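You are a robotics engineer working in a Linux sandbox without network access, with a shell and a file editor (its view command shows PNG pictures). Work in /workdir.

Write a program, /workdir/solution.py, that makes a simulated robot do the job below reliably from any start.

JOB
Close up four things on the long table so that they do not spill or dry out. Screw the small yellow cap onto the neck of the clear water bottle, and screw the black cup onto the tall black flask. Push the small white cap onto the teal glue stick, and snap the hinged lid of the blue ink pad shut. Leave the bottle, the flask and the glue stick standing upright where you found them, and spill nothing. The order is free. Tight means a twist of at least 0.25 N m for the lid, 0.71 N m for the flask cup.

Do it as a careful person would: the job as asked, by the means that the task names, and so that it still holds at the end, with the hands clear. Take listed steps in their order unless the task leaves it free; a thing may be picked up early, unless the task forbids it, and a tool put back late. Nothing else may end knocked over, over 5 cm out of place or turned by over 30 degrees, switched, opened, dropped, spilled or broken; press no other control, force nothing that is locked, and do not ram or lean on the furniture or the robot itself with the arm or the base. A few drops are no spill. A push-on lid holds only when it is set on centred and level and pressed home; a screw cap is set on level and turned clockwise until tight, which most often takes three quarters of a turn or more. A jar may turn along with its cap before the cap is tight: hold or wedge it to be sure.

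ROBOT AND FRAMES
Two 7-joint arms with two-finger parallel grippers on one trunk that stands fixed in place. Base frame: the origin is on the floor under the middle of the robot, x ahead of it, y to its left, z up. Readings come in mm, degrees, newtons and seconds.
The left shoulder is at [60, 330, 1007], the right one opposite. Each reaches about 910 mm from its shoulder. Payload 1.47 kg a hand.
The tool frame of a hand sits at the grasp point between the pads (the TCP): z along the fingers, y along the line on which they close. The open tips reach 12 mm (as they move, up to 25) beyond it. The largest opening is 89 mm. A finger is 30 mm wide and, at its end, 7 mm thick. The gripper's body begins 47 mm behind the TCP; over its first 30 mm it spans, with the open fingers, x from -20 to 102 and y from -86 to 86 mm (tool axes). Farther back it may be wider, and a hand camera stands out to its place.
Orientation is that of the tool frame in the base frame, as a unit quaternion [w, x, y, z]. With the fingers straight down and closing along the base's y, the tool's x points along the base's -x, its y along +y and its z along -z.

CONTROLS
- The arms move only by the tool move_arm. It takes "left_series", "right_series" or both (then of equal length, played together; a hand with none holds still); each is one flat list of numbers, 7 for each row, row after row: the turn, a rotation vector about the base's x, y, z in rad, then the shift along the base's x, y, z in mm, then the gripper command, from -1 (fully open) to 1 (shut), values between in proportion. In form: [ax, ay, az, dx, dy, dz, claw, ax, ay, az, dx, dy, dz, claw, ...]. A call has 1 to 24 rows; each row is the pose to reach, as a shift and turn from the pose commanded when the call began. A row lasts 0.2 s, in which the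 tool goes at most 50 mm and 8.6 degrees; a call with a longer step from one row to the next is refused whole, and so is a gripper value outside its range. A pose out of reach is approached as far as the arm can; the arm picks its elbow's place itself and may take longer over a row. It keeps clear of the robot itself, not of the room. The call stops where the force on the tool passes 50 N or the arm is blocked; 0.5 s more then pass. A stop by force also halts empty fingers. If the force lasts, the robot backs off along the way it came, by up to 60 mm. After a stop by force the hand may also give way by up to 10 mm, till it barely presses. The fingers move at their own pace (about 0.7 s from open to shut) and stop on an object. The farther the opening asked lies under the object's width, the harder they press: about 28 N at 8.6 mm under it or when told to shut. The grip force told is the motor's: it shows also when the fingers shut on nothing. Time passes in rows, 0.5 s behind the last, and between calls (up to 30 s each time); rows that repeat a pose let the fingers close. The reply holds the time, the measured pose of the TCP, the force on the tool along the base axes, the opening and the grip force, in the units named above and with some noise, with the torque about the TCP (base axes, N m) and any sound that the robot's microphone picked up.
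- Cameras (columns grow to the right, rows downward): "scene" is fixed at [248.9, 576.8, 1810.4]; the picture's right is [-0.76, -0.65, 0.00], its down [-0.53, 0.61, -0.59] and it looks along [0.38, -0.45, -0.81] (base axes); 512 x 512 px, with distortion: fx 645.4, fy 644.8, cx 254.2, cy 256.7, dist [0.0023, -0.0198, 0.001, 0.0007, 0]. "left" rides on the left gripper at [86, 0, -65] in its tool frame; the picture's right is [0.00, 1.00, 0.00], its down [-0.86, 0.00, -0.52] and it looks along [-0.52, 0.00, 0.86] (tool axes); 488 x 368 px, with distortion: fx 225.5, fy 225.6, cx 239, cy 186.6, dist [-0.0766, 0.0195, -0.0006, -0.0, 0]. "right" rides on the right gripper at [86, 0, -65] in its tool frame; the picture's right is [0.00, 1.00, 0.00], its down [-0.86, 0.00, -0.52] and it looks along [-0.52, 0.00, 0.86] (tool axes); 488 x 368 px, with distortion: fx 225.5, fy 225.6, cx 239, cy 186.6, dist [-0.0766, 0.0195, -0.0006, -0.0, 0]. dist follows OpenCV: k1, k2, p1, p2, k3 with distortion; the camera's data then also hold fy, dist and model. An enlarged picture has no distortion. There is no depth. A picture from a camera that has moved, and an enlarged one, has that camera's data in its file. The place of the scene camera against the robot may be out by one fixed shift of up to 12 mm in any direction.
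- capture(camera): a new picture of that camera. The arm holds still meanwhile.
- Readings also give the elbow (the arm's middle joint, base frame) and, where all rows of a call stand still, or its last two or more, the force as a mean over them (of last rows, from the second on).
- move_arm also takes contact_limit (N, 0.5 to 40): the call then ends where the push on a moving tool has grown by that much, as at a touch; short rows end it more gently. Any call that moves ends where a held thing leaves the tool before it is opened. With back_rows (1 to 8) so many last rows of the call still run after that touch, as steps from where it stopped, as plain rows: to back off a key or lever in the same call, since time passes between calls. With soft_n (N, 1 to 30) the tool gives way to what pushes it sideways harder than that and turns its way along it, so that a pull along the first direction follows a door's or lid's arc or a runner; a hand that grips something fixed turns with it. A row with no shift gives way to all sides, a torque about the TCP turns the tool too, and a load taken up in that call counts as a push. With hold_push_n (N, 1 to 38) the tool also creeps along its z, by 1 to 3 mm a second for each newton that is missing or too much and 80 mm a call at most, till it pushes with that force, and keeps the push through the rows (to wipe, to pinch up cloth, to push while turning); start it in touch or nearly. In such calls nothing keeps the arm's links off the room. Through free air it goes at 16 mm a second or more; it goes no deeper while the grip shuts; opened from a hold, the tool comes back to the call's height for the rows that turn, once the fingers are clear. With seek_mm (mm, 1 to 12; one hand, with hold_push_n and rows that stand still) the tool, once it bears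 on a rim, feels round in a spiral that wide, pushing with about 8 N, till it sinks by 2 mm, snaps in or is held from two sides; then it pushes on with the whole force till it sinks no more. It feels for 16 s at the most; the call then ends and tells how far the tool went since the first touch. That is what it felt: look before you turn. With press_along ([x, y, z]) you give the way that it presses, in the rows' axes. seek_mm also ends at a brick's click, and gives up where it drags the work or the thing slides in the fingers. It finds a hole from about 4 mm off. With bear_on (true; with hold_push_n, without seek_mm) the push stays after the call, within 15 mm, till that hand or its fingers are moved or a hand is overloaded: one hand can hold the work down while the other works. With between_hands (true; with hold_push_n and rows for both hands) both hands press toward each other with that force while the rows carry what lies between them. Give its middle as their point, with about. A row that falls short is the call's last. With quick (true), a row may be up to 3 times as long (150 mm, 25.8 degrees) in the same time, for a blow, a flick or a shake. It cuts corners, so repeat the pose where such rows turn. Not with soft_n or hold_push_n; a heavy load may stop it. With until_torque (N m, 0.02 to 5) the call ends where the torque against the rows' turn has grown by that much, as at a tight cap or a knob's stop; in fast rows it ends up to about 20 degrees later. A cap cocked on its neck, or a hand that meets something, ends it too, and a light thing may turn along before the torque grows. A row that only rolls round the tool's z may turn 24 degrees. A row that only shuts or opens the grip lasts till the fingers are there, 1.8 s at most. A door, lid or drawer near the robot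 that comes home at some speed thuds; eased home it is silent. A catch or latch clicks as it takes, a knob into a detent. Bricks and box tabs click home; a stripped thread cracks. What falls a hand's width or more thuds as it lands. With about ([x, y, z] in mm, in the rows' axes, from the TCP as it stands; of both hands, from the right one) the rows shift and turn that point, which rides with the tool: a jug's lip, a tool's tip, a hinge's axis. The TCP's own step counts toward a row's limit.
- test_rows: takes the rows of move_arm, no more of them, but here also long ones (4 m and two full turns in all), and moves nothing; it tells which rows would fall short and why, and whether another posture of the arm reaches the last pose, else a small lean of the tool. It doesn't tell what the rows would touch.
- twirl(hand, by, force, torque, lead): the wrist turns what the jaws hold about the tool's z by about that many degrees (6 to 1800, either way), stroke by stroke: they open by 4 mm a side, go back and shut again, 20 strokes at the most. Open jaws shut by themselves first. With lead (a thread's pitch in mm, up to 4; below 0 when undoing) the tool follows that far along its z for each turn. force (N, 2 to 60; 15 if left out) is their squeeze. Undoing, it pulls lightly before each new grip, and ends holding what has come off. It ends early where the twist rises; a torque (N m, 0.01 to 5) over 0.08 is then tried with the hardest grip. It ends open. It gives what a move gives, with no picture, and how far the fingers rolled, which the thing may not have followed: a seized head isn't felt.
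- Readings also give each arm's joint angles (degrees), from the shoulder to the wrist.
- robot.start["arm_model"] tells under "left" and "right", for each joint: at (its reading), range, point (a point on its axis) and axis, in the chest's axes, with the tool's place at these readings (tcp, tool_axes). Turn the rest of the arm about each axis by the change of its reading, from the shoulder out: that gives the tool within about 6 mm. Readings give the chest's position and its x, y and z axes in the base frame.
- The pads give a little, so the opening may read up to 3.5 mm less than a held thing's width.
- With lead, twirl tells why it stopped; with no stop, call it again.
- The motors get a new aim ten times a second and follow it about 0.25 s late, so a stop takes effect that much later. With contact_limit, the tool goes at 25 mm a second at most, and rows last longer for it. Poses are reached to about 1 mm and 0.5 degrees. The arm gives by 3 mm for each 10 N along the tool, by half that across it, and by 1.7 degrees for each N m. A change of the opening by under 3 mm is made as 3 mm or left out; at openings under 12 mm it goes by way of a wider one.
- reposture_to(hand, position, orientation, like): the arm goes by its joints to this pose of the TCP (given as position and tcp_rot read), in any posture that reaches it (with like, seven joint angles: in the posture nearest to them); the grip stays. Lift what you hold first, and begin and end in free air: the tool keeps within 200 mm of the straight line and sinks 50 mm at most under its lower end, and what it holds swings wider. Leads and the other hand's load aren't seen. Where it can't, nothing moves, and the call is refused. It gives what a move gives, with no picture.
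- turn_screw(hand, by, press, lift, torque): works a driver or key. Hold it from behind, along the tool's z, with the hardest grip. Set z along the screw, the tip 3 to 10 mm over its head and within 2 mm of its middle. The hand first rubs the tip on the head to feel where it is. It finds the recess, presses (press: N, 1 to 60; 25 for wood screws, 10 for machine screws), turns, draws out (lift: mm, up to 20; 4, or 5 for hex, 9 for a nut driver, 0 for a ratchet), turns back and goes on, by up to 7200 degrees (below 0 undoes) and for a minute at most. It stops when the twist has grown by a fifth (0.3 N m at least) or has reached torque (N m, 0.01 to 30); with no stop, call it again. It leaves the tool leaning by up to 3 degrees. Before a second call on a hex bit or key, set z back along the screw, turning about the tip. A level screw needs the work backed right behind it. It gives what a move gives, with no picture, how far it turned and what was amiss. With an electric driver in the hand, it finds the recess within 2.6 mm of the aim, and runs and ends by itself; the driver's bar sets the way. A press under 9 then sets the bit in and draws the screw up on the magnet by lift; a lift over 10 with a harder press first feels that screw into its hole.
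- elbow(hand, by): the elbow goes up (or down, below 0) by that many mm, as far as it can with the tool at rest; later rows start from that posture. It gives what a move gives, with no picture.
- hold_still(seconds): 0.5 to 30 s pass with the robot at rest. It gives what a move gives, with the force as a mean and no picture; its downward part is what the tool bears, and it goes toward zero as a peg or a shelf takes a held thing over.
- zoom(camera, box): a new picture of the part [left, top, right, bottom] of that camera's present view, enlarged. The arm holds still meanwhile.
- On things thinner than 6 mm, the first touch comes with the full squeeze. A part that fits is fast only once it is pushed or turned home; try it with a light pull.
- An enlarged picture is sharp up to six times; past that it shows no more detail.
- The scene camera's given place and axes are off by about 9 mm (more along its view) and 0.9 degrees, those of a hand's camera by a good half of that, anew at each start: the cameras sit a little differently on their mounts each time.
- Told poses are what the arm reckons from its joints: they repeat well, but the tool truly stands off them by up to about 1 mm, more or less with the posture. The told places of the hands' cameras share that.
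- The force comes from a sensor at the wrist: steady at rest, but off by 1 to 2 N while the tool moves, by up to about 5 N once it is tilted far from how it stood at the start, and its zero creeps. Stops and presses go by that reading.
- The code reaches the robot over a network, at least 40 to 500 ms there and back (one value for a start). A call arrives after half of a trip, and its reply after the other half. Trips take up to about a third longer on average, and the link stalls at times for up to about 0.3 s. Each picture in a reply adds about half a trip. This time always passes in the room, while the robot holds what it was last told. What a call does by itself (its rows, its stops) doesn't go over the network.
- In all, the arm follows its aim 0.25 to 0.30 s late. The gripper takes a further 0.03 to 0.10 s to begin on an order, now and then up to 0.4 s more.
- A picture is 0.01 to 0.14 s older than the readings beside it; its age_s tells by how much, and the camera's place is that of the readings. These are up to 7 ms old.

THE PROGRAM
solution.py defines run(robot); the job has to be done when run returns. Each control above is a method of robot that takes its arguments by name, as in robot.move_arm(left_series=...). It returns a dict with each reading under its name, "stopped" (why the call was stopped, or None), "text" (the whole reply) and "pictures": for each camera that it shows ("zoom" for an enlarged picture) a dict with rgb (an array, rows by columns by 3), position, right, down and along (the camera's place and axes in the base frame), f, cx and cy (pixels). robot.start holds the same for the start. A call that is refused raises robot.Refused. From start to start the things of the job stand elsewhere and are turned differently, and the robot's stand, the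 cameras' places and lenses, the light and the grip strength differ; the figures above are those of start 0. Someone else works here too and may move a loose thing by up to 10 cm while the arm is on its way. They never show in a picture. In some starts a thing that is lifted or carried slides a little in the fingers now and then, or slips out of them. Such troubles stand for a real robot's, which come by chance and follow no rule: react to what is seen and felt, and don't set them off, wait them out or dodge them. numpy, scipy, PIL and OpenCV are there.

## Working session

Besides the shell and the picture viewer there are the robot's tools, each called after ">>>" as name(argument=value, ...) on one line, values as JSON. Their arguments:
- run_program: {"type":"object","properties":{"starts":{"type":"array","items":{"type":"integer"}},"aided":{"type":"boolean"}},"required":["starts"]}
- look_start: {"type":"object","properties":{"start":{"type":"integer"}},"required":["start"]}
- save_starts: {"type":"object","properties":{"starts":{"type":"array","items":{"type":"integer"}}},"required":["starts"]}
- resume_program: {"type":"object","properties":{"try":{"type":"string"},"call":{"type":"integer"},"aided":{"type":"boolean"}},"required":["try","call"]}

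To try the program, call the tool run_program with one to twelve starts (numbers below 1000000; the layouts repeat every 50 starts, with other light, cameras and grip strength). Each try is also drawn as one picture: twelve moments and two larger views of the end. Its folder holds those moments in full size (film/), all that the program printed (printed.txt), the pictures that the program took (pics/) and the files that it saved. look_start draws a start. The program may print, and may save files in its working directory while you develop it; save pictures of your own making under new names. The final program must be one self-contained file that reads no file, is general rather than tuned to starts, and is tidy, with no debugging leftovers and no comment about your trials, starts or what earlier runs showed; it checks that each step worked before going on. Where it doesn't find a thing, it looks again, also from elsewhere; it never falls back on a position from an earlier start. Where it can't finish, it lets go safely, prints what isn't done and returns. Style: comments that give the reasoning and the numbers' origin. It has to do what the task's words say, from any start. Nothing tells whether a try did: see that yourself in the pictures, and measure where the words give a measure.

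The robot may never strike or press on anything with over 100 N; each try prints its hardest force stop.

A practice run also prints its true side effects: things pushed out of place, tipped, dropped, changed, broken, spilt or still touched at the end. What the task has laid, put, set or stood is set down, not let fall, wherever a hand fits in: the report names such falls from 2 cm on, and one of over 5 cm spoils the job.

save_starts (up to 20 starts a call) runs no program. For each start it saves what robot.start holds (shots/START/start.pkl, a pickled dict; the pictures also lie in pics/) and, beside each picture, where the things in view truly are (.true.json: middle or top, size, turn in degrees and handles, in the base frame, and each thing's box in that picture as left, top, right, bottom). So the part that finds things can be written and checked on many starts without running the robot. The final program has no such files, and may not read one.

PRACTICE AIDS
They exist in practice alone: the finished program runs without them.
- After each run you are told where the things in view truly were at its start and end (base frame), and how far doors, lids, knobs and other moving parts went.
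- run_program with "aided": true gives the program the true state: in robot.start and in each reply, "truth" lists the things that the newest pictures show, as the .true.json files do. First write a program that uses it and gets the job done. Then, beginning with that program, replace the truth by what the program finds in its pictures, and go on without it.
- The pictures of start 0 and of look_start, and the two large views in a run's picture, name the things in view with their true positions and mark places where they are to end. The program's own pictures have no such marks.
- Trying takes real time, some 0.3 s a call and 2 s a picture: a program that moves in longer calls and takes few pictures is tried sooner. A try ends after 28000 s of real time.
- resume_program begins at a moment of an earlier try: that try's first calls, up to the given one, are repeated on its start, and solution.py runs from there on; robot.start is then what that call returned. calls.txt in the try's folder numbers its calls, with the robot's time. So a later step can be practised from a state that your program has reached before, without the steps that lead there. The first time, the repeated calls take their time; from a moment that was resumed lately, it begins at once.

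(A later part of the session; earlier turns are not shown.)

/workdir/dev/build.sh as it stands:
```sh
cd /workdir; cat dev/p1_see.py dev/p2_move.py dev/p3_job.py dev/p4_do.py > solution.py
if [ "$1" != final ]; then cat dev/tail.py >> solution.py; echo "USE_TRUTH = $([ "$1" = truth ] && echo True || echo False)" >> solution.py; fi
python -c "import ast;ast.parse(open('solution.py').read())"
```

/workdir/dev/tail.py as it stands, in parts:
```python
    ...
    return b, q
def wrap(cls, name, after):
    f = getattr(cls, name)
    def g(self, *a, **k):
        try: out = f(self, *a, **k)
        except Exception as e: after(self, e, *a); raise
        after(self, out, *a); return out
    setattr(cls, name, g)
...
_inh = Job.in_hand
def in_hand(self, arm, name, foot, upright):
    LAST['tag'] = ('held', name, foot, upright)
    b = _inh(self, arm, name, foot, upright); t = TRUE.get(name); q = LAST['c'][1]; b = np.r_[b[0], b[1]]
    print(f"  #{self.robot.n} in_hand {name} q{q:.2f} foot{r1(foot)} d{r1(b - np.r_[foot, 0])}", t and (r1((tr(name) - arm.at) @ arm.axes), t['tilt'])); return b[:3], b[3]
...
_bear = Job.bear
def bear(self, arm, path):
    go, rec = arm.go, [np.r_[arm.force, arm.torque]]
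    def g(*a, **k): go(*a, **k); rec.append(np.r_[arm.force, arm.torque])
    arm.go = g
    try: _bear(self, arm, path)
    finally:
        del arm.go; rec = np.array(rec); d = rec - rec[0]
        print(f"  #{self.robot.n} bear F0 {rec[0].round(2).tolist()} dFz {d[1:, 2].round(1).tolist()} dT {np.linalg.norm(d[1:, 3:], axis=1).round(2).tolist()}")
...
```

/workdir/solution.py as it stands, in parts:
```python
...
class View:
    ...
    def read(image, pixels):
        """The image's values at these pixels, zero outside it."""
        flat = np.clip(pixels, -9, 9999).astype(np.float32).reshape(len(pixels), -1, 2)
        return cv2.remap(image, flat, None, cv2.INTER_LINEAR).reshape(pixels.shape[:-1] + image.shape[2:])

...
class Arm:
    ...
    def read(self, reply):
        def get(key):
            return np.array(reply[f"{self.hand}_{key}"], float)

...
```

```bash
cd /workdir && sed -n 1,135p dev/p3_job.py
```

```text
# ---------------------------------------------------------------------------------------------------------- planning

# How each thing is held: the TCP's height over its foot, its width there, the opening to come in with, and the tilts
# to choose from. A tilt gives reach, since it draws the wrist toward the shoulder. Vessels are carried by the top,
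# where they hang upright, and with a tilt that keeps the gripper's body off their mouths.
Grip = namedtuple("Grip", "height width opening tilts")
GRIPS = {
    "yellow": Grip(26.8, 31.5, 55, (0, 18)),
    "white": Grip(33, 24.5, 48, (0, 20, 32, 45)),
    "cup": Grip(55, 72.5, OPEN, (0, 18, 32)),
    "bottle": Grip(210, 28, 56, (20, 32, 45)),
    "capped bottle": Grip(215, 31.5, 58, (20, 32, 45)),
    "flask": Grip(230, 55.5, 82, (20, 32, 45)),
    "capped flask": Grip(242, 72.5, OPEN, (20, 32, 45)),
    "capped glue": Grip(102, 24.5, 48, (0, 20, 32, 45)),
}
FLIP = (58, -32)  # Two tilts a quarter turn apart, at which gripper body and camera still clear the table.

# Each vessel's cap. Heights of the cap's foot: when it meets the rim, when it is set on, and when it is home. Then the
# step by which to feel for the mouth (about its play), and how far above "set on" it still counts as in. For screw
# caps, the twist that the job asks for, the twist to aim at (a safe margin over that), and its growth per degree.
Cap = namedtuple("Cap", "name rim seated home step slack tight aim stiffness")
CAPS = {
    "bottle": Cap("yellow", 213, 206, 203.3, 1.3, 3.0, 0.25, 0.38, 0.015),
    "flask": Cap("cup", 255, 203, 199.2, 1.8, 5.5, 0.71, 0.92, 0.05),
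    "glue": Cap("white", 88, 69, 68, 1.0, 6.0, None, None, None),
}

# Friction with the table can't bear these twists, so the other hand steadies the vessel: from the side, half way up,
# and rolled over, so that its camera hangs below, out of the turning hand's way.
HOLD_HEIGHT, HOLD_TILT = 120, 75
HOLD_WIDTH = {"bottle": 61.5, "flask": 74.1}

# Costs only rank plans. Their unit is about 2 degrees of tilt, or a third of a mm of missing clearance.
Plan = namedtuple("Plan", "cost arm chain joints")  # One arm's chain of poses, from high above on.
Fetch = namedtuple("Fetch", "cost pick put")
Screw = namedtuple("Screw", "cost hold fetch twist")


def grip_of(shape):
    """The grip for a shape. A lying cap is taken just over its axis."""
    grip = GRIPS.get(shape) or GRIPS[shape.split()[1]]
    return grip._replace(height=BULK[shape][0][1] / 2 + 8) if "lying" in shape else grip


def grip_height(shape, tilt):
    """The TCP's height for a grip, raised as needed to keep the 32 mm wide tips 2 mm off the table."""
    grip, tilt = grip_of(shape), np.radians(abs(tilt))
    return max(grip.height, fingertip(grip.width) * np.cos(tilt) + 16 * np.sin(tilt) + 2)


def cap_grip(shape, place, yaw, tilt):
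    """A grip on a fallen cap. Steeply tilted fingers are set back a little, so that the cap is between their tips."""
    pose, sine = np.r_[on_table(place, grip_height(shape, tilt)), yaw, tilt, 0], np.sin(np.radians(tilt))
    return shifted(pose, -14 * sine * abs(sine) * outward(pose))


def handling(arm, first, carried, last):
    """The chain for taking a thing at one pose and leaving it at another. From 70 back, the camera sees it well."""
    start, end = backed(first, 70), backed(last, 70)
    return [arm.above(start), start, first, *carried, last, end, arm.above(end)]


def cheapest(plans):
    return min(filter(None, plans), key=lambda plan: plan.cost, default=None)


def spread(spots, costs, count, apart):
    """The cheapest spots that are some way apart, best first."""
    for _ in range(count):
        if len(spots):
            best = spots[costs.argmin()]
            rest = np.linalg.norm(spots - best, axis=1) >= apart
            spots, costs = spots[rest], costs[rest]
            yield best


class Planner:
    """What is known about the table, and ways to work on it. Planning moves nothing; None means there is no way."""

    def __init__(self, arms):
        self.arms = arms
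        self.place, self.found = {}, {}  # Where each thing is now, and where it was first seen.
        self.home = {}  # Where a vessel that was moved has to go back to.
        self.capped, self.shut = set(), set()  # Things that have their cap on, and those checked to be closed.
        self.lie = {}  # The shape of each cap that may have fallen.
        self.failed = []  # First poses of plans that went wrong.

    def shape(self, name):
        """What a thing should look like now."""
        if name == "pad":
            return "shut pad" if name in self.capped else name
        return "capped " + name if name in self.capped else self.lie.get(name, name)

    def tipped(self, name):
        return self.shape(name).split()[0] in ("lying", "upturned")

    def posts(self, *skip, **moved):
        """The things as obstacles, with some left out or supposed elsewhere. The robot's foot keeps the list filled."""
        posts = [(0, 0, 1, 0, 1)]
        for name, place in {**self.place, **moved}.items():
            if name in skip:
                continue
            if name == "pad":
                parts = [(x, y, 22, 19) for x in (-18, 18) for y in (-38, -13, 13, 38)]
                if name not in self.capped:
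                    parts += [(47, y, 13, 85) for y in np.linspace(-46, 46, 7)]
            else:
                parts = [(0, 0, radius, height) for radius, height in BULK[self.lie.get(name, name)]]
            spin = turn(place[2] * UP)[:2, :2]
            posts += [(*(place[:2] + spin @ (x, y)), radius, TABLE, TABLE + height) for x, y, radius, height in parts]
        return np.array(posts, float)

    def inside(self, points, margin):
        """Whether points are over the table for sure: between places where things stood, give or take a margin."""
        standing = [place for name, place in self.place.items() if name not in self.lie]
        corners = np.array([*self.found.values(), *self.home.values(), *standing])[:, :2]
        sides = ConvexHull(corners, qhull_options="QJ").equations
        return (points @ sides[:, :2].T + sides[:, 2]).max(-1) < margin

    def free_spots(self, name):
        """Places where a thing could be set down with 25 mm around it, and the room at each."""
        spots = np.mgrid[200:900:20.0, -500:600:20.0].reshape(2, -1).T
        spots = spots[self.inside(spots, 10)]
        posts = self.posts(name)
        gaps = (np.linalg.norm(spots[:, None] - posts[:, :2], axis=-1) - posts[:, 2]).min(1) - BULK[name][0][0]
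        return np.c_[spots, np.zeros(len(spots))][gaps > 25], gaps[gaps > 25]

    def choose(self, options, balls, posts, need=5):
        """The best of some (cost, arm, chain) that is in reach and clear of the posts.

        Under 30 mm of room costs extra, as do a nearly straight arm and a way in that has failed. The joint angles and
        the forearm take longer to work out, so they are checked only for the best dozen.
```

```bash
cd /workdir && cat dev/t_plan.py && timeout 500 python dev/t_plan.py "range(0,50,7)" 2>&1 | tail -20 | cut -c1-250
```

```text
import sys,pickle,time,types; sys.path.insert(0,'dev')
exec(''.join(open(f'dev/{p}.py').read() for p in ('p1_see','p2_move','p3_job','p4_do')))
from truth import truth
def world(s,moved):
    st=pickle.load(open(f'shots/{s%50}/start.pkl','rb')); T,_=truth(s)
    P=Job(types.SimpleNamespace(start=st)); P.place={k:np.r_[v,0] for k,v in T.items()}; P.found=dict(P.place); n=''
    if moved:
        R=np.random.default_rng(s); n=R.choice(['white','yellow','cup','glue','bottle','flask','pad'],p=[.2,.2,.2,.1,.1,.1,.1])
        while 1:
            a=R.uniform(0,7); p=P.place[n]+R.uniform(40,100)*np.array([np.cos(a),np.sin(a),0]); po=P.posts(n)
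            if (np.linalg.norm(po[:,:2]-p[:2],axis=1)-po[:,2]).min()>(65 if n=='pad' else BULK[n][0][0])+15 and -110<p[0]-T['pad'][0]<220: break
        P.place[n]=p
    return P,n
for s in eval(sys.argv[1]):
    P,n=world(s,len(sys.argv)>2); t0=time.time(); o=[f'{s}{n}']
    for _ in range(16):
        st=P.next_step()
        if not st: break
        a=st.action.__name__; n=st.name
        if a=='shift':
            c=st.plan.chain; P.home.setdefault(n,P.place[n]); P.place[n]=np.r_[c[-3][:2],0]; back=np.linalg.norm(P.place[n]-P.home[n])<15
            if back: del P.home[n]
            lift=c[3][2]-c[2][2]; o.append(f"{n[0]}{'<' if back else '>'}{'' if lift<20 else f'L{lift:.0f}'}")
        elif a=='shift_cap':
            c=st.plan.chain; P.place[CAPS[n].name]=np.r_[c[-3][:2],0]; o.append('cap>')
        else:
            P.shut.add(n); P.capped.add(n); o.append(f'{n.upper()[0]}{st.cost:.0f}')
            if n in CAPS: del P.place[CAPS[n].name]
    print(' '.join(o),f'{time.time()-t0:.0f}s','' if len(P.shut)==4 and not P.home else '  FAIL',flush=True)
0 P9 G32 b> B124 b< f> F73 f< 16s 
7 G9 P15 b> B123 b< f> F73 f< 16s 
14 P9 G41 b> B122 b< F124 10s 
21 P34 B128 F109 G74 8s 
28 P9 G13 b> B122 b< f> F77 f< 14s 
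35 P9 G41 b> B124 b< f> F73 f< 15s 
42 P0 G0 b> B120 b< f> F85 f< 15s 
49 P9 G34 B124 f> F73 f< 7s 
```

```bash
cd /workdir && python - <<'E'
s=open('dev/tail.py').read()
s=s.replace("""def wrap(cls, name, after):
    f = getattr(cls, name)
""","""def wrap(cls, name, after):
    f = getattr(cls, name)
    if isinstance(cls.__dict__.get(name), staticmethod): f = (lambda h: lambda self, *a, **k: h(*a, **k))(f)
""")
s=s.replace("_inh(self, arm,","_inh(arm,").replace("_bear(self, arm, path)","_bear(arm, path)")
open('dev/tail.py','w').write(s)
E
bash dev/build.sh final; md5sum solution.py; python -m pyflakes solution.py 2>&1 | head
```

```text
451e84b6fc178932aaf858e966ca9038  solution.py
python3.13: No module named pyflakes
```

>>> run_program(starts=[61,62])

```text
start 61: the program ran to its end; ended at 689 s after 404 calls; force stops 0; side effects: none; picture: runs/032_start61/film.png
truly, at the start (base frame, mm): water bottle middle [722.0, 314.0, 826.0], turned -101.0 degrees; vacuum flask middle [736.0, -185.0, 846.0], turned -17.0 degrees; glue stick middle [693.0, 137.0, 764.0], turned -37.0 degrees; ink pad lid middle [667.0, -10.0, 764.0], turned to 100.0 degrees (shut 0.0, open 174.0); flask cup middle [580.0, -246.0, 753.0], turned -90.0 degrees
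truly, at the end (base frame, mm): water bottle middle [722.0, 315.0, 826.0], turned -102.0 degrees; vacuum flask middle [736.0, -184.0, 846.0], turned -25.0 degrees; glue stick middle [693.0, 136.0, 764.0], turned -37.0 degrees; ink pad lid middle [619.0, -10.0, 734.0], turned to -0.0 degrees (shut 0.0, open 174.0); lid middle [722.0, 315.0, 930.0], turned -90.0 degrees; flask cup middle [736.0, -184.0, 952.0], turned -80.0 degrees
truly, parts that move: ink pad lid turns from 0 (shut) to 174 (open) degrees: 100 at the start, -0 to 100 on the way, -0 at the end; kitchen scale tare button slides from 0 (shut) to 2 (open) mm: -0 at the start, -0 to -0 on the way, -0 at the end; dial turns from 0 (shut) to 355 (open) degrees: 0 at the start, 0 to 0 on the way, 0 at the end
The white cap is pressed home on the glue stick.
The lid of the ink pad is shut.
The yellow cap is on the water bottle, tight with 0.42 N m.
The black cup is on the flask, tight with 0.98 N m.
All four are closed and in their places.

start 62: the program ran to its end; ended at 640 s after 335 calls; force stops 0; side effects: none; picture: runs/032_start62/film.png
truly, at the start (base frame, mm): water bottle middle [755.0, 118.0, 826.0], turned -72.0 degrees; vacuum flask middle [732.0, -40.0, 846.0], turned -41.0 degrees; glue stick middle [535.0, 2.0, 764.0], turned -120.0 degrees; ink pad lid middle [667.0, -10.0, 764.0], turned to 100.0 degrees (shut 0.0, open 174.0)
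truly, at the end (base frame, mm): water bottle middle [756.0, 117.0, 826.0], turned -72.0 degrees; vacuum flask middle [732.0, -42.0, 846.0], turned -40.0 degrees; glue stick middle [535.0, 1.0, 764.0], turned -119.0 degrees; ink pad lid middle [620.0, -11.0, 734.0], turned to -0.0 degrees (shut 0.0, open 174.0)
truly, parts that move: ink pad lid turns from 0 (shut) to 174 (open) degrees: 100 at the start, -0 to 100 on the way, -0 at the end; kitchen scale tare button slides from 0 (shut) to 2 (open) mm: -0 at the start, -0 to -0 on the way, -0 at the end; dial turns from 0 (shut) to 355 (open) degrees: 0 at the start, 0 to 0 on the way, 0 at the end
The white cap is pressed home on the glue stick.
Trouble: right hand would fall short: row 1, 2 (row 1: the arm would meet the robot's body; short by 65.0 mm and 0.0 degrees; another posture of the arm reaches the last pose)
The yellow cap is on the water bottle, tight with 0.40 N m.
The black cup is on the flask, tight with 0.94 N m.
The lid of the ink pad is shut.
All four are closed and in their places.
```

View /workdir/runs/032_start62/film.png

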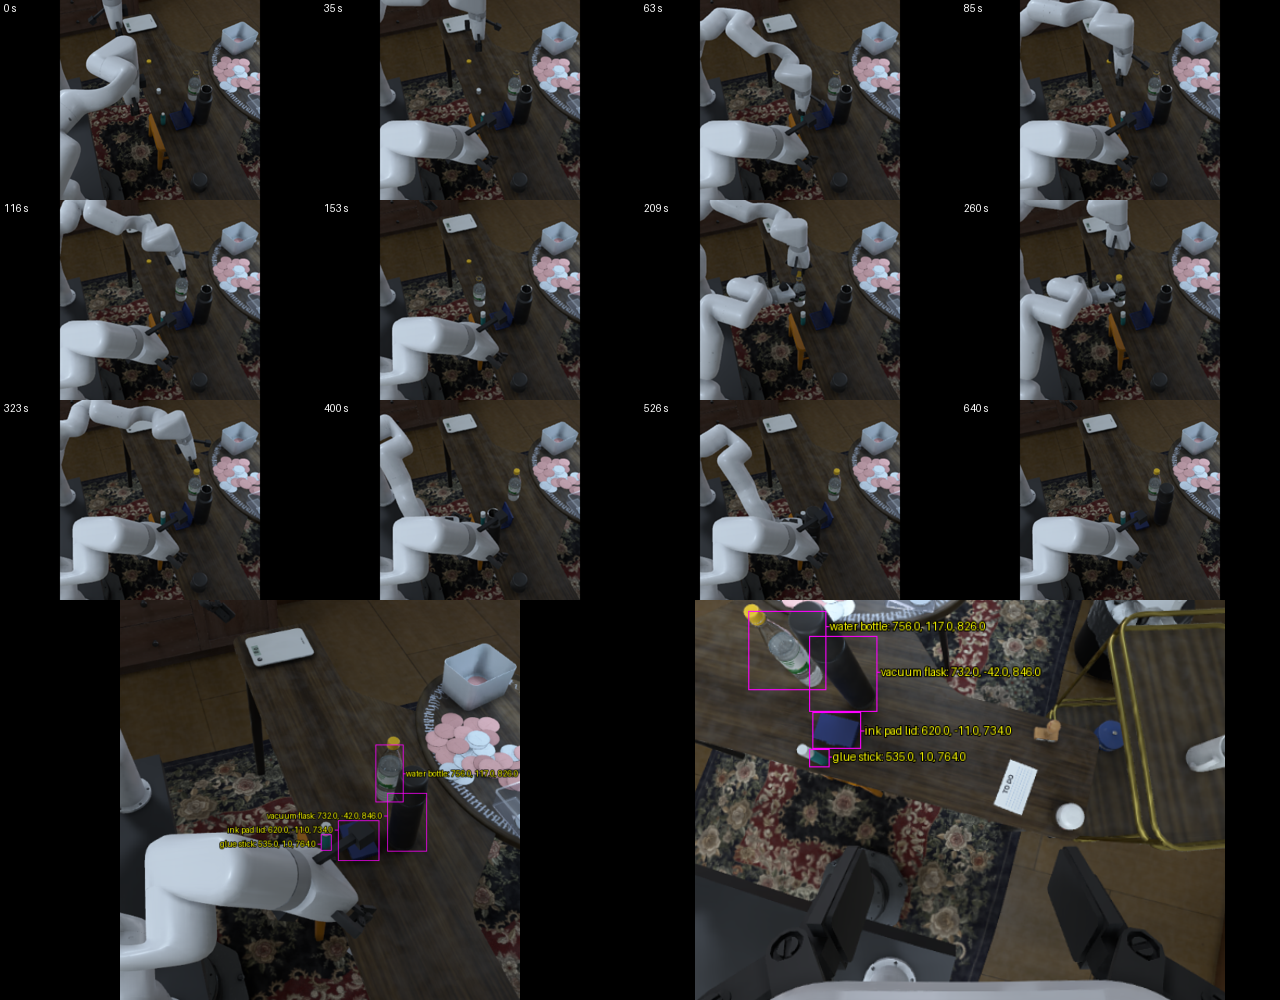

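```bash
cd /workdir; ls runs/032_start62 runs/032_start62/film; grep -n "test_rows" runs/032_start62/calls.txt | head -20 | cut -c1-200
```

```text
runs/032_start62:
calls.txt
film
film.png
pics
printed.txt
solution.py

runs/032_start62/film:
00_0s.png
01_35s.png
02_63s.png
03_85s.png
04_116s.png
05_153s.png
06_209s.png
07_260s.png
08_323s.png
09_400s.png
10_526s.png
11_640s.png
15:15 37.3 s test_rows
21:21 47.4 s test_rows
50:50 98.8 s test_rows
76:76 145.5 s test_rows
85:85 163.1 s test_rows
94:94 178.8 s test_rows
100:100 190.7 s test_rows
144:144 290.0 s test_rows
171:171 341.2 s test_rows
205:205 397.6 s test_rows
213:213 411.3 s test_rows
219:219 421.2 s test_rows
277:277 546.3 s test_rows
307:307 595.0 s test_rows
```

>>> run_program(starts=[63,64,65,66,67,68,69,70,71,72])

```text
start 63: the program ran to its end; ended at 634 s after 332 calls; force stops 0; side effects: none; picture: runs/033_start63/film.png
truly, at the start (base frame, mm): water bottle middle [545.0, 450.0, 826.0], turned -176.0 degrees; vacuum flask middle [553.0, -227.0, 846.0], turned -111.0 degrees; glue stick middle [717.0, 128.0, 764.0], turned 29.0 degrees; ink pad lid middle [667.0, -110.0, 764.0], turned to 100.0 degrees (shut 0.0, open 174.0)
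truly, at the end (base frame, mm): water bottle middle [544.0, 449.0, 826.0], turned -175.0 degrees; vacuum flask middle [553.0, -228.0, 846.0], turned -112.0 degrees; glue stick middle [719.0, 127.0, 764.0], turned 29.0 degrees; ink pad lid middle [621.0, -111.0, 734.0], turned to -0.0 degrees (shut 0.0, open 174.0); lid middle [544.0, 449.0, 930.0], turned -102.0 degrees; flask cup middle [553.0, -228.0, 952.0], turned -74.0 degrees
truly, parts that move: ink pad lid turns from 0 (shut) to 174 (open) degrees: 100 at the start, -0 to 100 on the way, -0 at the end; kitchen scale tare button slides from 0 (shut) to 2 (open) mm: -0 at the start, -0 to -0 on the way, -0 at the end; dial turns from 0 (shut) to 355 (open) degrees: 0 at the start, 0 to 0 on the way, 0 at the end
The lid of the ink pad is shut.
The white cap is pressed home on the glue stick.
The yellow cap is on the water bottle, tight with 0.40 N m.
The black cup is on the flask, tight with 0.98 N m.
All four are closed and in their places.

start 64: the program ran to its end; ended at 585 s after 316 calls; force stops 0; side effects: none; picture: runs/033_start64/film.png
truly, at the start (base frame, mm): water bottle middle [806.0, 443.0, 826.0], turned 30.0 degrees; vacuum flask middle [611.0, -179.0, 846.0], turned -168.0 degrees; glue stick middle [764.0, -55.0, 764.0], turned -46.0 degrees; ink pad lid middle [667.0, -10.0, 764.0], turned to 100.0 degrees (shut 0.0, open 174.0)
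truly, at the end (base frame, mm): water bottle middle [807.0, 442.0, 826.0], turned 29.0 degrees; vacuum flask middle [609.0, -180.0, 846.0], turned -168.0 degrees; glue stick middle [766.0, -55.0, 764.0], turned -45.0 degrees; ink pad lid middle [621.0, -11.0, 734.0], turned to -0.0 degrees (shut 0.0, open 174.0); flask cup middle [609.0, -180.0, 952.0], turned -43.0 degrees
truly, parts that move: ink pad lid turns from 0 (shut) to 174 (open) degrees: 100 at the start, -0 to 100 on the way, -0 at the end; kitchen scale tare button slides from 0 (shut) to 2 (open) mm: -0 at the start, -0 to -0 on the way, -0 at the end; dial turns from 0 (shut) to 355 (open) degrees: 0 at the start, 0 to 0 on the way, 0 at the end
The lid of the ink pad is shut.
The white cap is pressed home on the glue stick.
The yellow cap is on the water bottle, tight with 0.41 N m.
The black cup is on the flask, tight with 0.96 N m.
All four are closed and in their places.

start 65: the program ran to its end; ended at 659 s after 371 calls; force stops 0; side effects: none; picture: runs/033_start65/film.png
truly, at the start (base frame, mm): water bottle middle [636.0, 331.0, 826.0], turned 36.0 degrees; vacuum flask middle [747.0, -351.0, 846.0], turned 4.0 degrees; glue stick middle [664.0, -171.0, 764.0], turned -147.0 degrees; ink pad lid middle [667.0, -60.0, 764.0], turned to 100.0 degrees (shut 0.0, open 174.0)
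truly, at the end (base frame, mm): water bottle middle [637.0, 330.0, 826.0], turned 37.0 degrees; vacuum flask middle [746.0, -350.0, 846.0], turned 2.0 degrees; glue stick middle [665.0, -171.0, 764.0], turned -147.0 degrees; ink pad lid middle [621.0, -59.0, 734.0], turned to -0.0 degrees (shut 0.0, open 174.0); lid middle [637.0, 330.0, 930.0], turned -89.0 degrees; flask cup middle [746.0, -350.0, 952.0], turned -61.0 degrees
truly, parts that move: ink pad lid turns from 0 (shut) to 174 (open) degrees: 100 at the start, -0 to 100 on the way, -0 at the end; kitchen scale tare button slides from 0 (shut) to 2 (open) mm: -0 at the start, -0 to -0 on the way, -0 at the end; dial turns from 0 (shut) to 355 (open) degrees: 0 at the start, 0 to 0 on the way, 0 at the end
The lid of the ink pad is shut.
The white cap is pressed home on the glue stick.
Trouble: the water bottle no longer hangs free
The yellow cap is on the water bottle, tight with 0.40 N m.
The black cup is on the flask, tight with 0.97 N m.
All four are closed and in their places.

start 66: the program ran to its end; ended at 511 s after 263 calls; force stops 0; side effects: none; picture: runs/033_start66/film.png
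truly, at the start (base frame, mm): water bottle middle [634.0, 330.0, 826.0], turned -161.0 degrees; vacuum flask middle [483.0, -301.0, 846.0], turned -6.0 degrees; glue stick middle [735.0, 168.0, 764.0], turned 97.0 degrees; ink pad lid middle [617.0, -110.0, 764.0], turned to 100.0 degrees (shut 0.0, open 174.0); ink pad middle [570.0, -110.0, 725.0], turned -90.0 degrees
truly, at the end (base frame, mm): water bottle middle [633.0, 329.0, 826.0], turned -163.0 degrees; vacuum flask middle [482.0, -301.0, 846.0], turned -7.0 degrees; glue stick middle [736.0, 167.0, 764.0], turned 97.0 degrees; ink pad lid middle [572.0, -109.0, 734.0], turned to -0.0 degrees (shut 0.0, open 174.0); flask cup middle [482.0, -301.0, 952.0], turned -62.0 degrees; lid middle [633.0, 329.0, 930.0], turned -84.0 degrees
truly, parts that move: ink pad lid turns from 0 (shut) to 174 (open) degrees: 100 at the start, -0 to 100 on the way, -0 at the end; kitchen scale tare button slides from 0 (shut) to 2 (open) mm: -0 at the start, -0 to -0 on the way, -0 at the end; dial turns from 0 (shut) to 355 (open) degrees: 0 at the start, 0 to 0 on the way, 0 at the end
The lid of the ink pad is shut.
The white cap is pressed home on the glue stick.
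The yellow cap is on the water bottle, tight with 0.40 N m.
The black cup is on the flask, tight with 0.94 N m.
All four are closed and in their places.

start 67: the program ran to its end; ended at 612 s after 328 calls; force stops 0; side effects: none; picture: runs/033_start67/film.png
truly, at the start (base frame, mm): water bottle middle [725.0, 466.0, 826.0], turned -152.0 degrees; vacuum flask middle [778.0, -244.0, 846.0], turned 109.0 degrees; glue stick middle [696.0, -42.0, 764.0], turned -50.0 degrees; ink pad lid middle [667.0, -60.0, 764.0], turned to 100.0 degrees (shut 0.0, open 174.0)
truly, at the end (base frame, mm): water bottle middle [725.0, 467.0, 826.0], turned -152.0 degrees; vacuum flask middle [778.0, -245.0, 846.0], turned 109.0 degrees; glue stick middle [698.0, -43.0, 764.0], turned -50.0 degrees; ink pad lid middle [621.0, -60.0, 734.0], turned to -0.0 degrees (shut 0.0, open 174.0); lid middle [725.0, 467.0, 930.0], turned -87.0 degrees
truly, parts that move: ink pad lid turns from 0 (shut) to 174 (open) degrees: 100 at the start, -0 to 100 on the way, -0 at the end; kitchen scale tare button slides from 0 (shut) to 2 (open) mm: -0 at the start, -0 to -0 on the way, -0 at the end; purple lid three-dot clip turns from 90 (shut) to 0 (open) degrees: 12 at the start, 12 to 12 on the way, 12 at the end; dial turns from 0 (shut) to 355 (open) degrees: 0 at the start, 0 to 0 on the way, 0 at the end
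The lid of the ink pad is shut.
The white cap is pressed home on the glue stick.
The yellow cap is on the water bottle, tight with 0.40 N m.
The black cup is on the flask, tight with 0.97 N m.
All four are closed and in their places.

start 68: the program ran to its end; ended at 570 s after 317 calls; force stops 0; side effects: none; picture: runs/033_start68/film.png
truly, at the start (base frame, mm): water bottle middle [778.0, 297.0, 826.0], turned -56.0 degrees; vacuum flask middle [719.0, -245.0, 846.0], turned 113.0 degrees; glue stick middle [690.0, 249.0, 764.0], turned -84.0 degrees; ink pad lid middle [717.0, -10.0, 764.0], turned to 100.0 degrees (shut 0.0, open 174.0); glue stick cap middle [630.0, 210.0, 734.0], turned -90.0 degrees
truly, at the end (base frame, mm): water bottle middle [780.0, 297.0, 826.0], turned -58.0 degrees; vacuum flask middle [720.0, -246.0, 846.0], turned 104.0 degrees; glue stick middle [691.0, 249.0, 764.0], turned -84.0 degrees; ink pad lid middle [669.0, -10.0, 734.0], turned to -0.0 degrees (shut 0.0, open 174.0); flask cup middle [720.0, -246.0, 952.0], turned -33.0 degrees; lid middle [780.0, 297.0, 930.0], turned -108.0 degrees
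truly, parts that move: ink pad lid turns from 0 (shut) to 174 (open) degrees: 100 at the start, -0 to 100 on the way, -0 at the end; kitchen scale tare button slides from 0 (shut) to 2 (open) mm: -0 at the start, -0 to -0 on the way, -0 at the end; dial turns from 0 (shut) to 355 (open) degrees: 0 at the start, 0 to 0 on the way, 0 at the end
The lid of the ink pad is shut.
The white cap is pressed home on the glue stick.
The yellow cap is on the water bottle, tight with 0.39 N m.
The black cup is on the flask, tight with 0.96 N m.
All four are closed and in their places.

start 69: the program ran to its end; ended at 575 s after 327 calls; force stops 0; side effects: none; picture: runs/033_start69/film.png
truly, at the start (base frame, mm): water bottle middle [760.0, 54.0, 826.0], turned 57.0 degrees; vacuum flask middle [744.0, -261.0, 846.0], turned -157.0 degrees; glue stick middle [741.0, -41.0, 764.0], turned 110.0 degrees; ink pad lid middle [717.0, -110.0, 764.0], turned to 100.0 degrees (shut 0.0, open 174.0)
truly, at the end (base frame, mm): water bottle middle [762.0, 57.0, 826.0], turned 56.0 degrees; vacuum flask middle [744.0, -263.0, 846.0], turned -159.0 degrees; glue stick middle [743.0, -40.0, 764.0], turned 110.0 degrees; ink pad lid middle [672.0, -109.0, 734.0], turned to -0.0 degrees (shut 0.0, open 174.0); flask cup middle [744.0, -263.0, 952.0], turned -25.0 degrees
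truly, parts that move: ink pad lid turns from 0 (shut) to 174 (open) degrees: 100 at the start, -0 to 100 on the way, -0 at the end; kitchen scale tare button slides from 0 (shut) to 2 (open) mm: -0 at the start, -0 to -0 on the way, -0 at the end; dial turns from 0 (shut) to 355 (open) degrees: 0 at the start, 0 to 0 on the way, 0 at the end
The lid of the ink pad is shut.
The white cap is pressed home on the glue stick.
The yellow cap is on the water bottle, tight with 0.43 N m.
The black cup is on the flask, tight with 0.96 N m.
All four are closed and in their places.

start 70: the program ran to its end; ended at 620 s after 348 calls; force stops 0; side effects: none; picture: runs/033_start70/film.png
truly, at the start (base frame, mm): water bottle middle [631.0, 542.0, 826.0], turned 20.0 degrees; vacuum flask middle [725.0, -95.0, 846.0], turned 57.0 degrees; glue stick middle [746.0, 236.0, 764.0], turned -53.0 degrees; ink pad lid middle [667.0, -60.0, 764.0], turned to 100.0 degrees (shut 0.0, open 174.0)
truly, at the end (base frame, mm): water bottle middle [630.0, 542.0, 826.0], turned 19.0 degrees; vacuum flask middle [724.0, -95.0, 846.0], turned 45.0 degrees; glue stick middle [747.0, 236.0, 764.0], turned -53.0 degrees; ink pad lid middle [620.0, -61.0, 734.0], turned to -0.0 degrees (shut 0.0, open 174.0); lid middle [630.0, 542.0, 930.0], turned -88.0 degrees
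truly, parts that move: ink pad lid turns from 0 (shut) to 174 (open) degrees: 100 at the start, -0 to 100 on the way, -0 at the end; kitchen scale tare button slides from 0 (shut) to 2 (open) mm: -0 at the start, -0 to -0 on the way, -0 at the end; dial turns from 0 (shut) to 355 (open) degrees: 0 at the start, 0 to 0 on the way, 0 at the end
The white cap is pressed home on the glue stick.
The lid of the ink pad is shut.
The yellow cap is on the water bottle, tight with 0.40 N m.
The black cup is on the flask, tight with 0.98 N m.
All four are closed and in their places.

start 71: the program ran to its end; ended at 487 s after 285 calls; force stops 0; side effects: none; picture: runs/033_start71/film.png
truly, at the start (base frame, mm): water bottle middle [524.0, 196.0, 826.0], turned 25.0 degrees; vacuum flask middle [493.0, -300.0, 846.0], turned 115.0 degrees; glue stick middle [681.0, -116.0, 764.0], turned -126.0 degrees; ink pad lid middle [617.0, -110.0, 764.0], turned to 100.0 degrees (shut 0.0, open 174.0); glue stick cap middle [530.0, 110.0, 734.0], turned -90.0 degrees
truly, at the end (base frame, mm): water bottle middle [524.0, 196.0, 826.0], turned 25.0 degrees; vacuum flask middle [493.0, -300.0, 846.0], turned 113.0 degrees; glue stick middle [683.0, -115.0, 764.0], turned -126.0 degrees; ink pad lid middle [570.0, -109.0, 734.0], turned to -0.0 degrees (shut 0.0, open 174.0); flask cup middle [493.0, -300.0, 952.0], turned -148.0 degrees; lid middle [524.0, 196.0, 930.0], turned -113.0 degrees
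truly, parts that move: ink pad lid turns from 0 (shut) to 174 (open) degrees: 100 at the start, -0 to 100 on the way, -0 at the end; kitchen scale tare button slides from 0 (shut) to 2 (open) mm: -0 at the start, -0 to -0 on the way, -0 at the end; dial turns from 0 (shut) to 355 (open) degrees: 0 at the start, 0 to 0 on the way, 0 at the end
The lid of the ink pad is shut.
The yellow cap is on the water bottle, tight with 0.42 N m.
The black cup is on the flask, tight with 0.98 N m.
The white cap is pressed home on the glue stick.
All four are closed and in their places.

start 72: the program ran to its end; ended at 541 s after 273 calls; force stops 0; side effects: none; picture: runs/033_start72/film.png
truly, at the start (base frame, mm): water bottle middle [726.0, 463.0, 826.0], turned 172.0 degrees; vacuum flask middle [618.0, -281.0, 846.0], turned -91.0 degrees; glue stick middle [736.0, -81.0, 764.0], turned 165.0 degrees; ink pad lid middle [667.0, -110.0, 764.0], turned to 100.0 degrees (shut 0.0, open 174.0); glue stick cap middle [580.0, 110.0, 734.0], turned -90.0 degrees
truly, at the end (base frame, mm): water bottle middle [726.0, 461.0, 826.0], turned 173.0 degrees; vacuum flask middle [618.0, -283.0, 846.0], turned -93.0 degrees; glue stick middle [738.0, -80.0, 764.0], turned 165.0 degrees; ink pad lid middle [620.0, -110.0, 734.0], turned to -0.0 degrees (shut 0.0, open 174.0); flask cup middle [618.0, -283.0, 952.0], turned -127.0 degrees; lid middle [726.0, 461.0, 930.0], turned -85.0 degrees
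truly, parts that move: ink pad lid turns from 0 (shut) to 174 (open) degrees: 100 at the start, -0 to 100 on the way, -0 at the end; kitchen scale tare button slides from 0 (shut) to 2 (open) mm: -0 at the start, -0 to -0 on the way, -0 at the end; dial turns from 0 (shut) to 355 (open) degrees: 0 at the start, 0 to 0 on the way, 0 at the end
The lid of the ink pad is shut.
The white cap is pressed home on the glue stick.
The yellow cap is on the water bottle, tight with 0.41 N m.
The black cup is on the flask, tight with 0.96 N m.
All four are closed and in their places.
```

```bash
cd /workdir; ls runs/033_start64/pics | tail -8; ls runs/033_start64/pics | wc -l; cat runs/033_start64/pics/$(ls runs/033_start64/pics | grep json | tail -1) | head -c 900
```

```text
337_right.json
337_right.png
343_zoom.json
343_zoom.png
358_left.json
358_left.png
359_right.json
359_right.png
84
{"position": [474.6, -382.7, 1334.1], "right": [0.2599, -0.9656, -0.001], "down": [-0.959, -0.258, -0.1173], "along": [0.113, 0.0315, -0.9931], "f": 225.5, "cx": 239.0, "cy": 186.6, "fy": 225.6, "dist": [-0.0766, 0.0195, -0.0006, -0.0, 0], "model": "radial", "age_s": 0.047}
```

View /workdir/runs/033_start69/film.png

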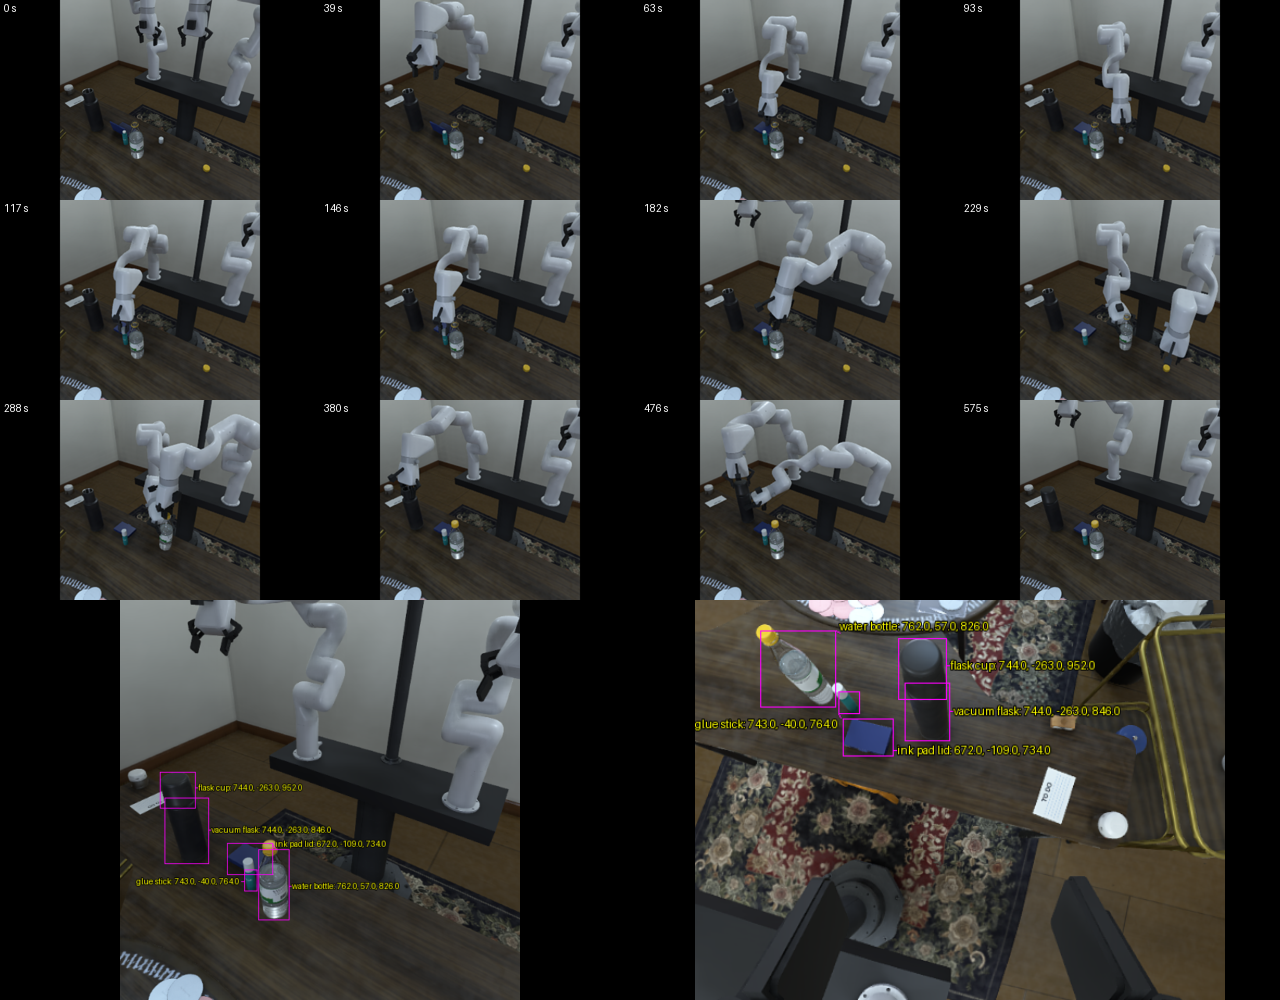

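```bash
cd /workdir && cat > dev/ends.py <<'E'
import sys,glob,os
from PIL import Image,ImageDraw
ds=[d for a in sys.argv[1:] for d in sorted(glob.glob(f'runs/{a}_*'))]
W,H=488,200
m=Image.new('RGB',(W*4,H*((len(ds)+1)//2)))
for i,d in enumerate(ds):
    for j,h in enumerate(('left','right')):
        f=sorted(glob.glob(f'{d}/pics/*_{h}.png'),key=lambda p:int(os.path.basename(p).split('_')[0]))[-1]
        im=Image.open(f).convert('RGB').crop((0,0,W,H)); ImageDraw.Draw(im).text((4,184),d[5:]+' '+h,fill=(255,255,0))
        m.paste(im,((i%2*2+j)*W,i//2*H))
m.save('dev/ends.png')
E
python dev/ends.py 032 033
```

```text
(no output)
```

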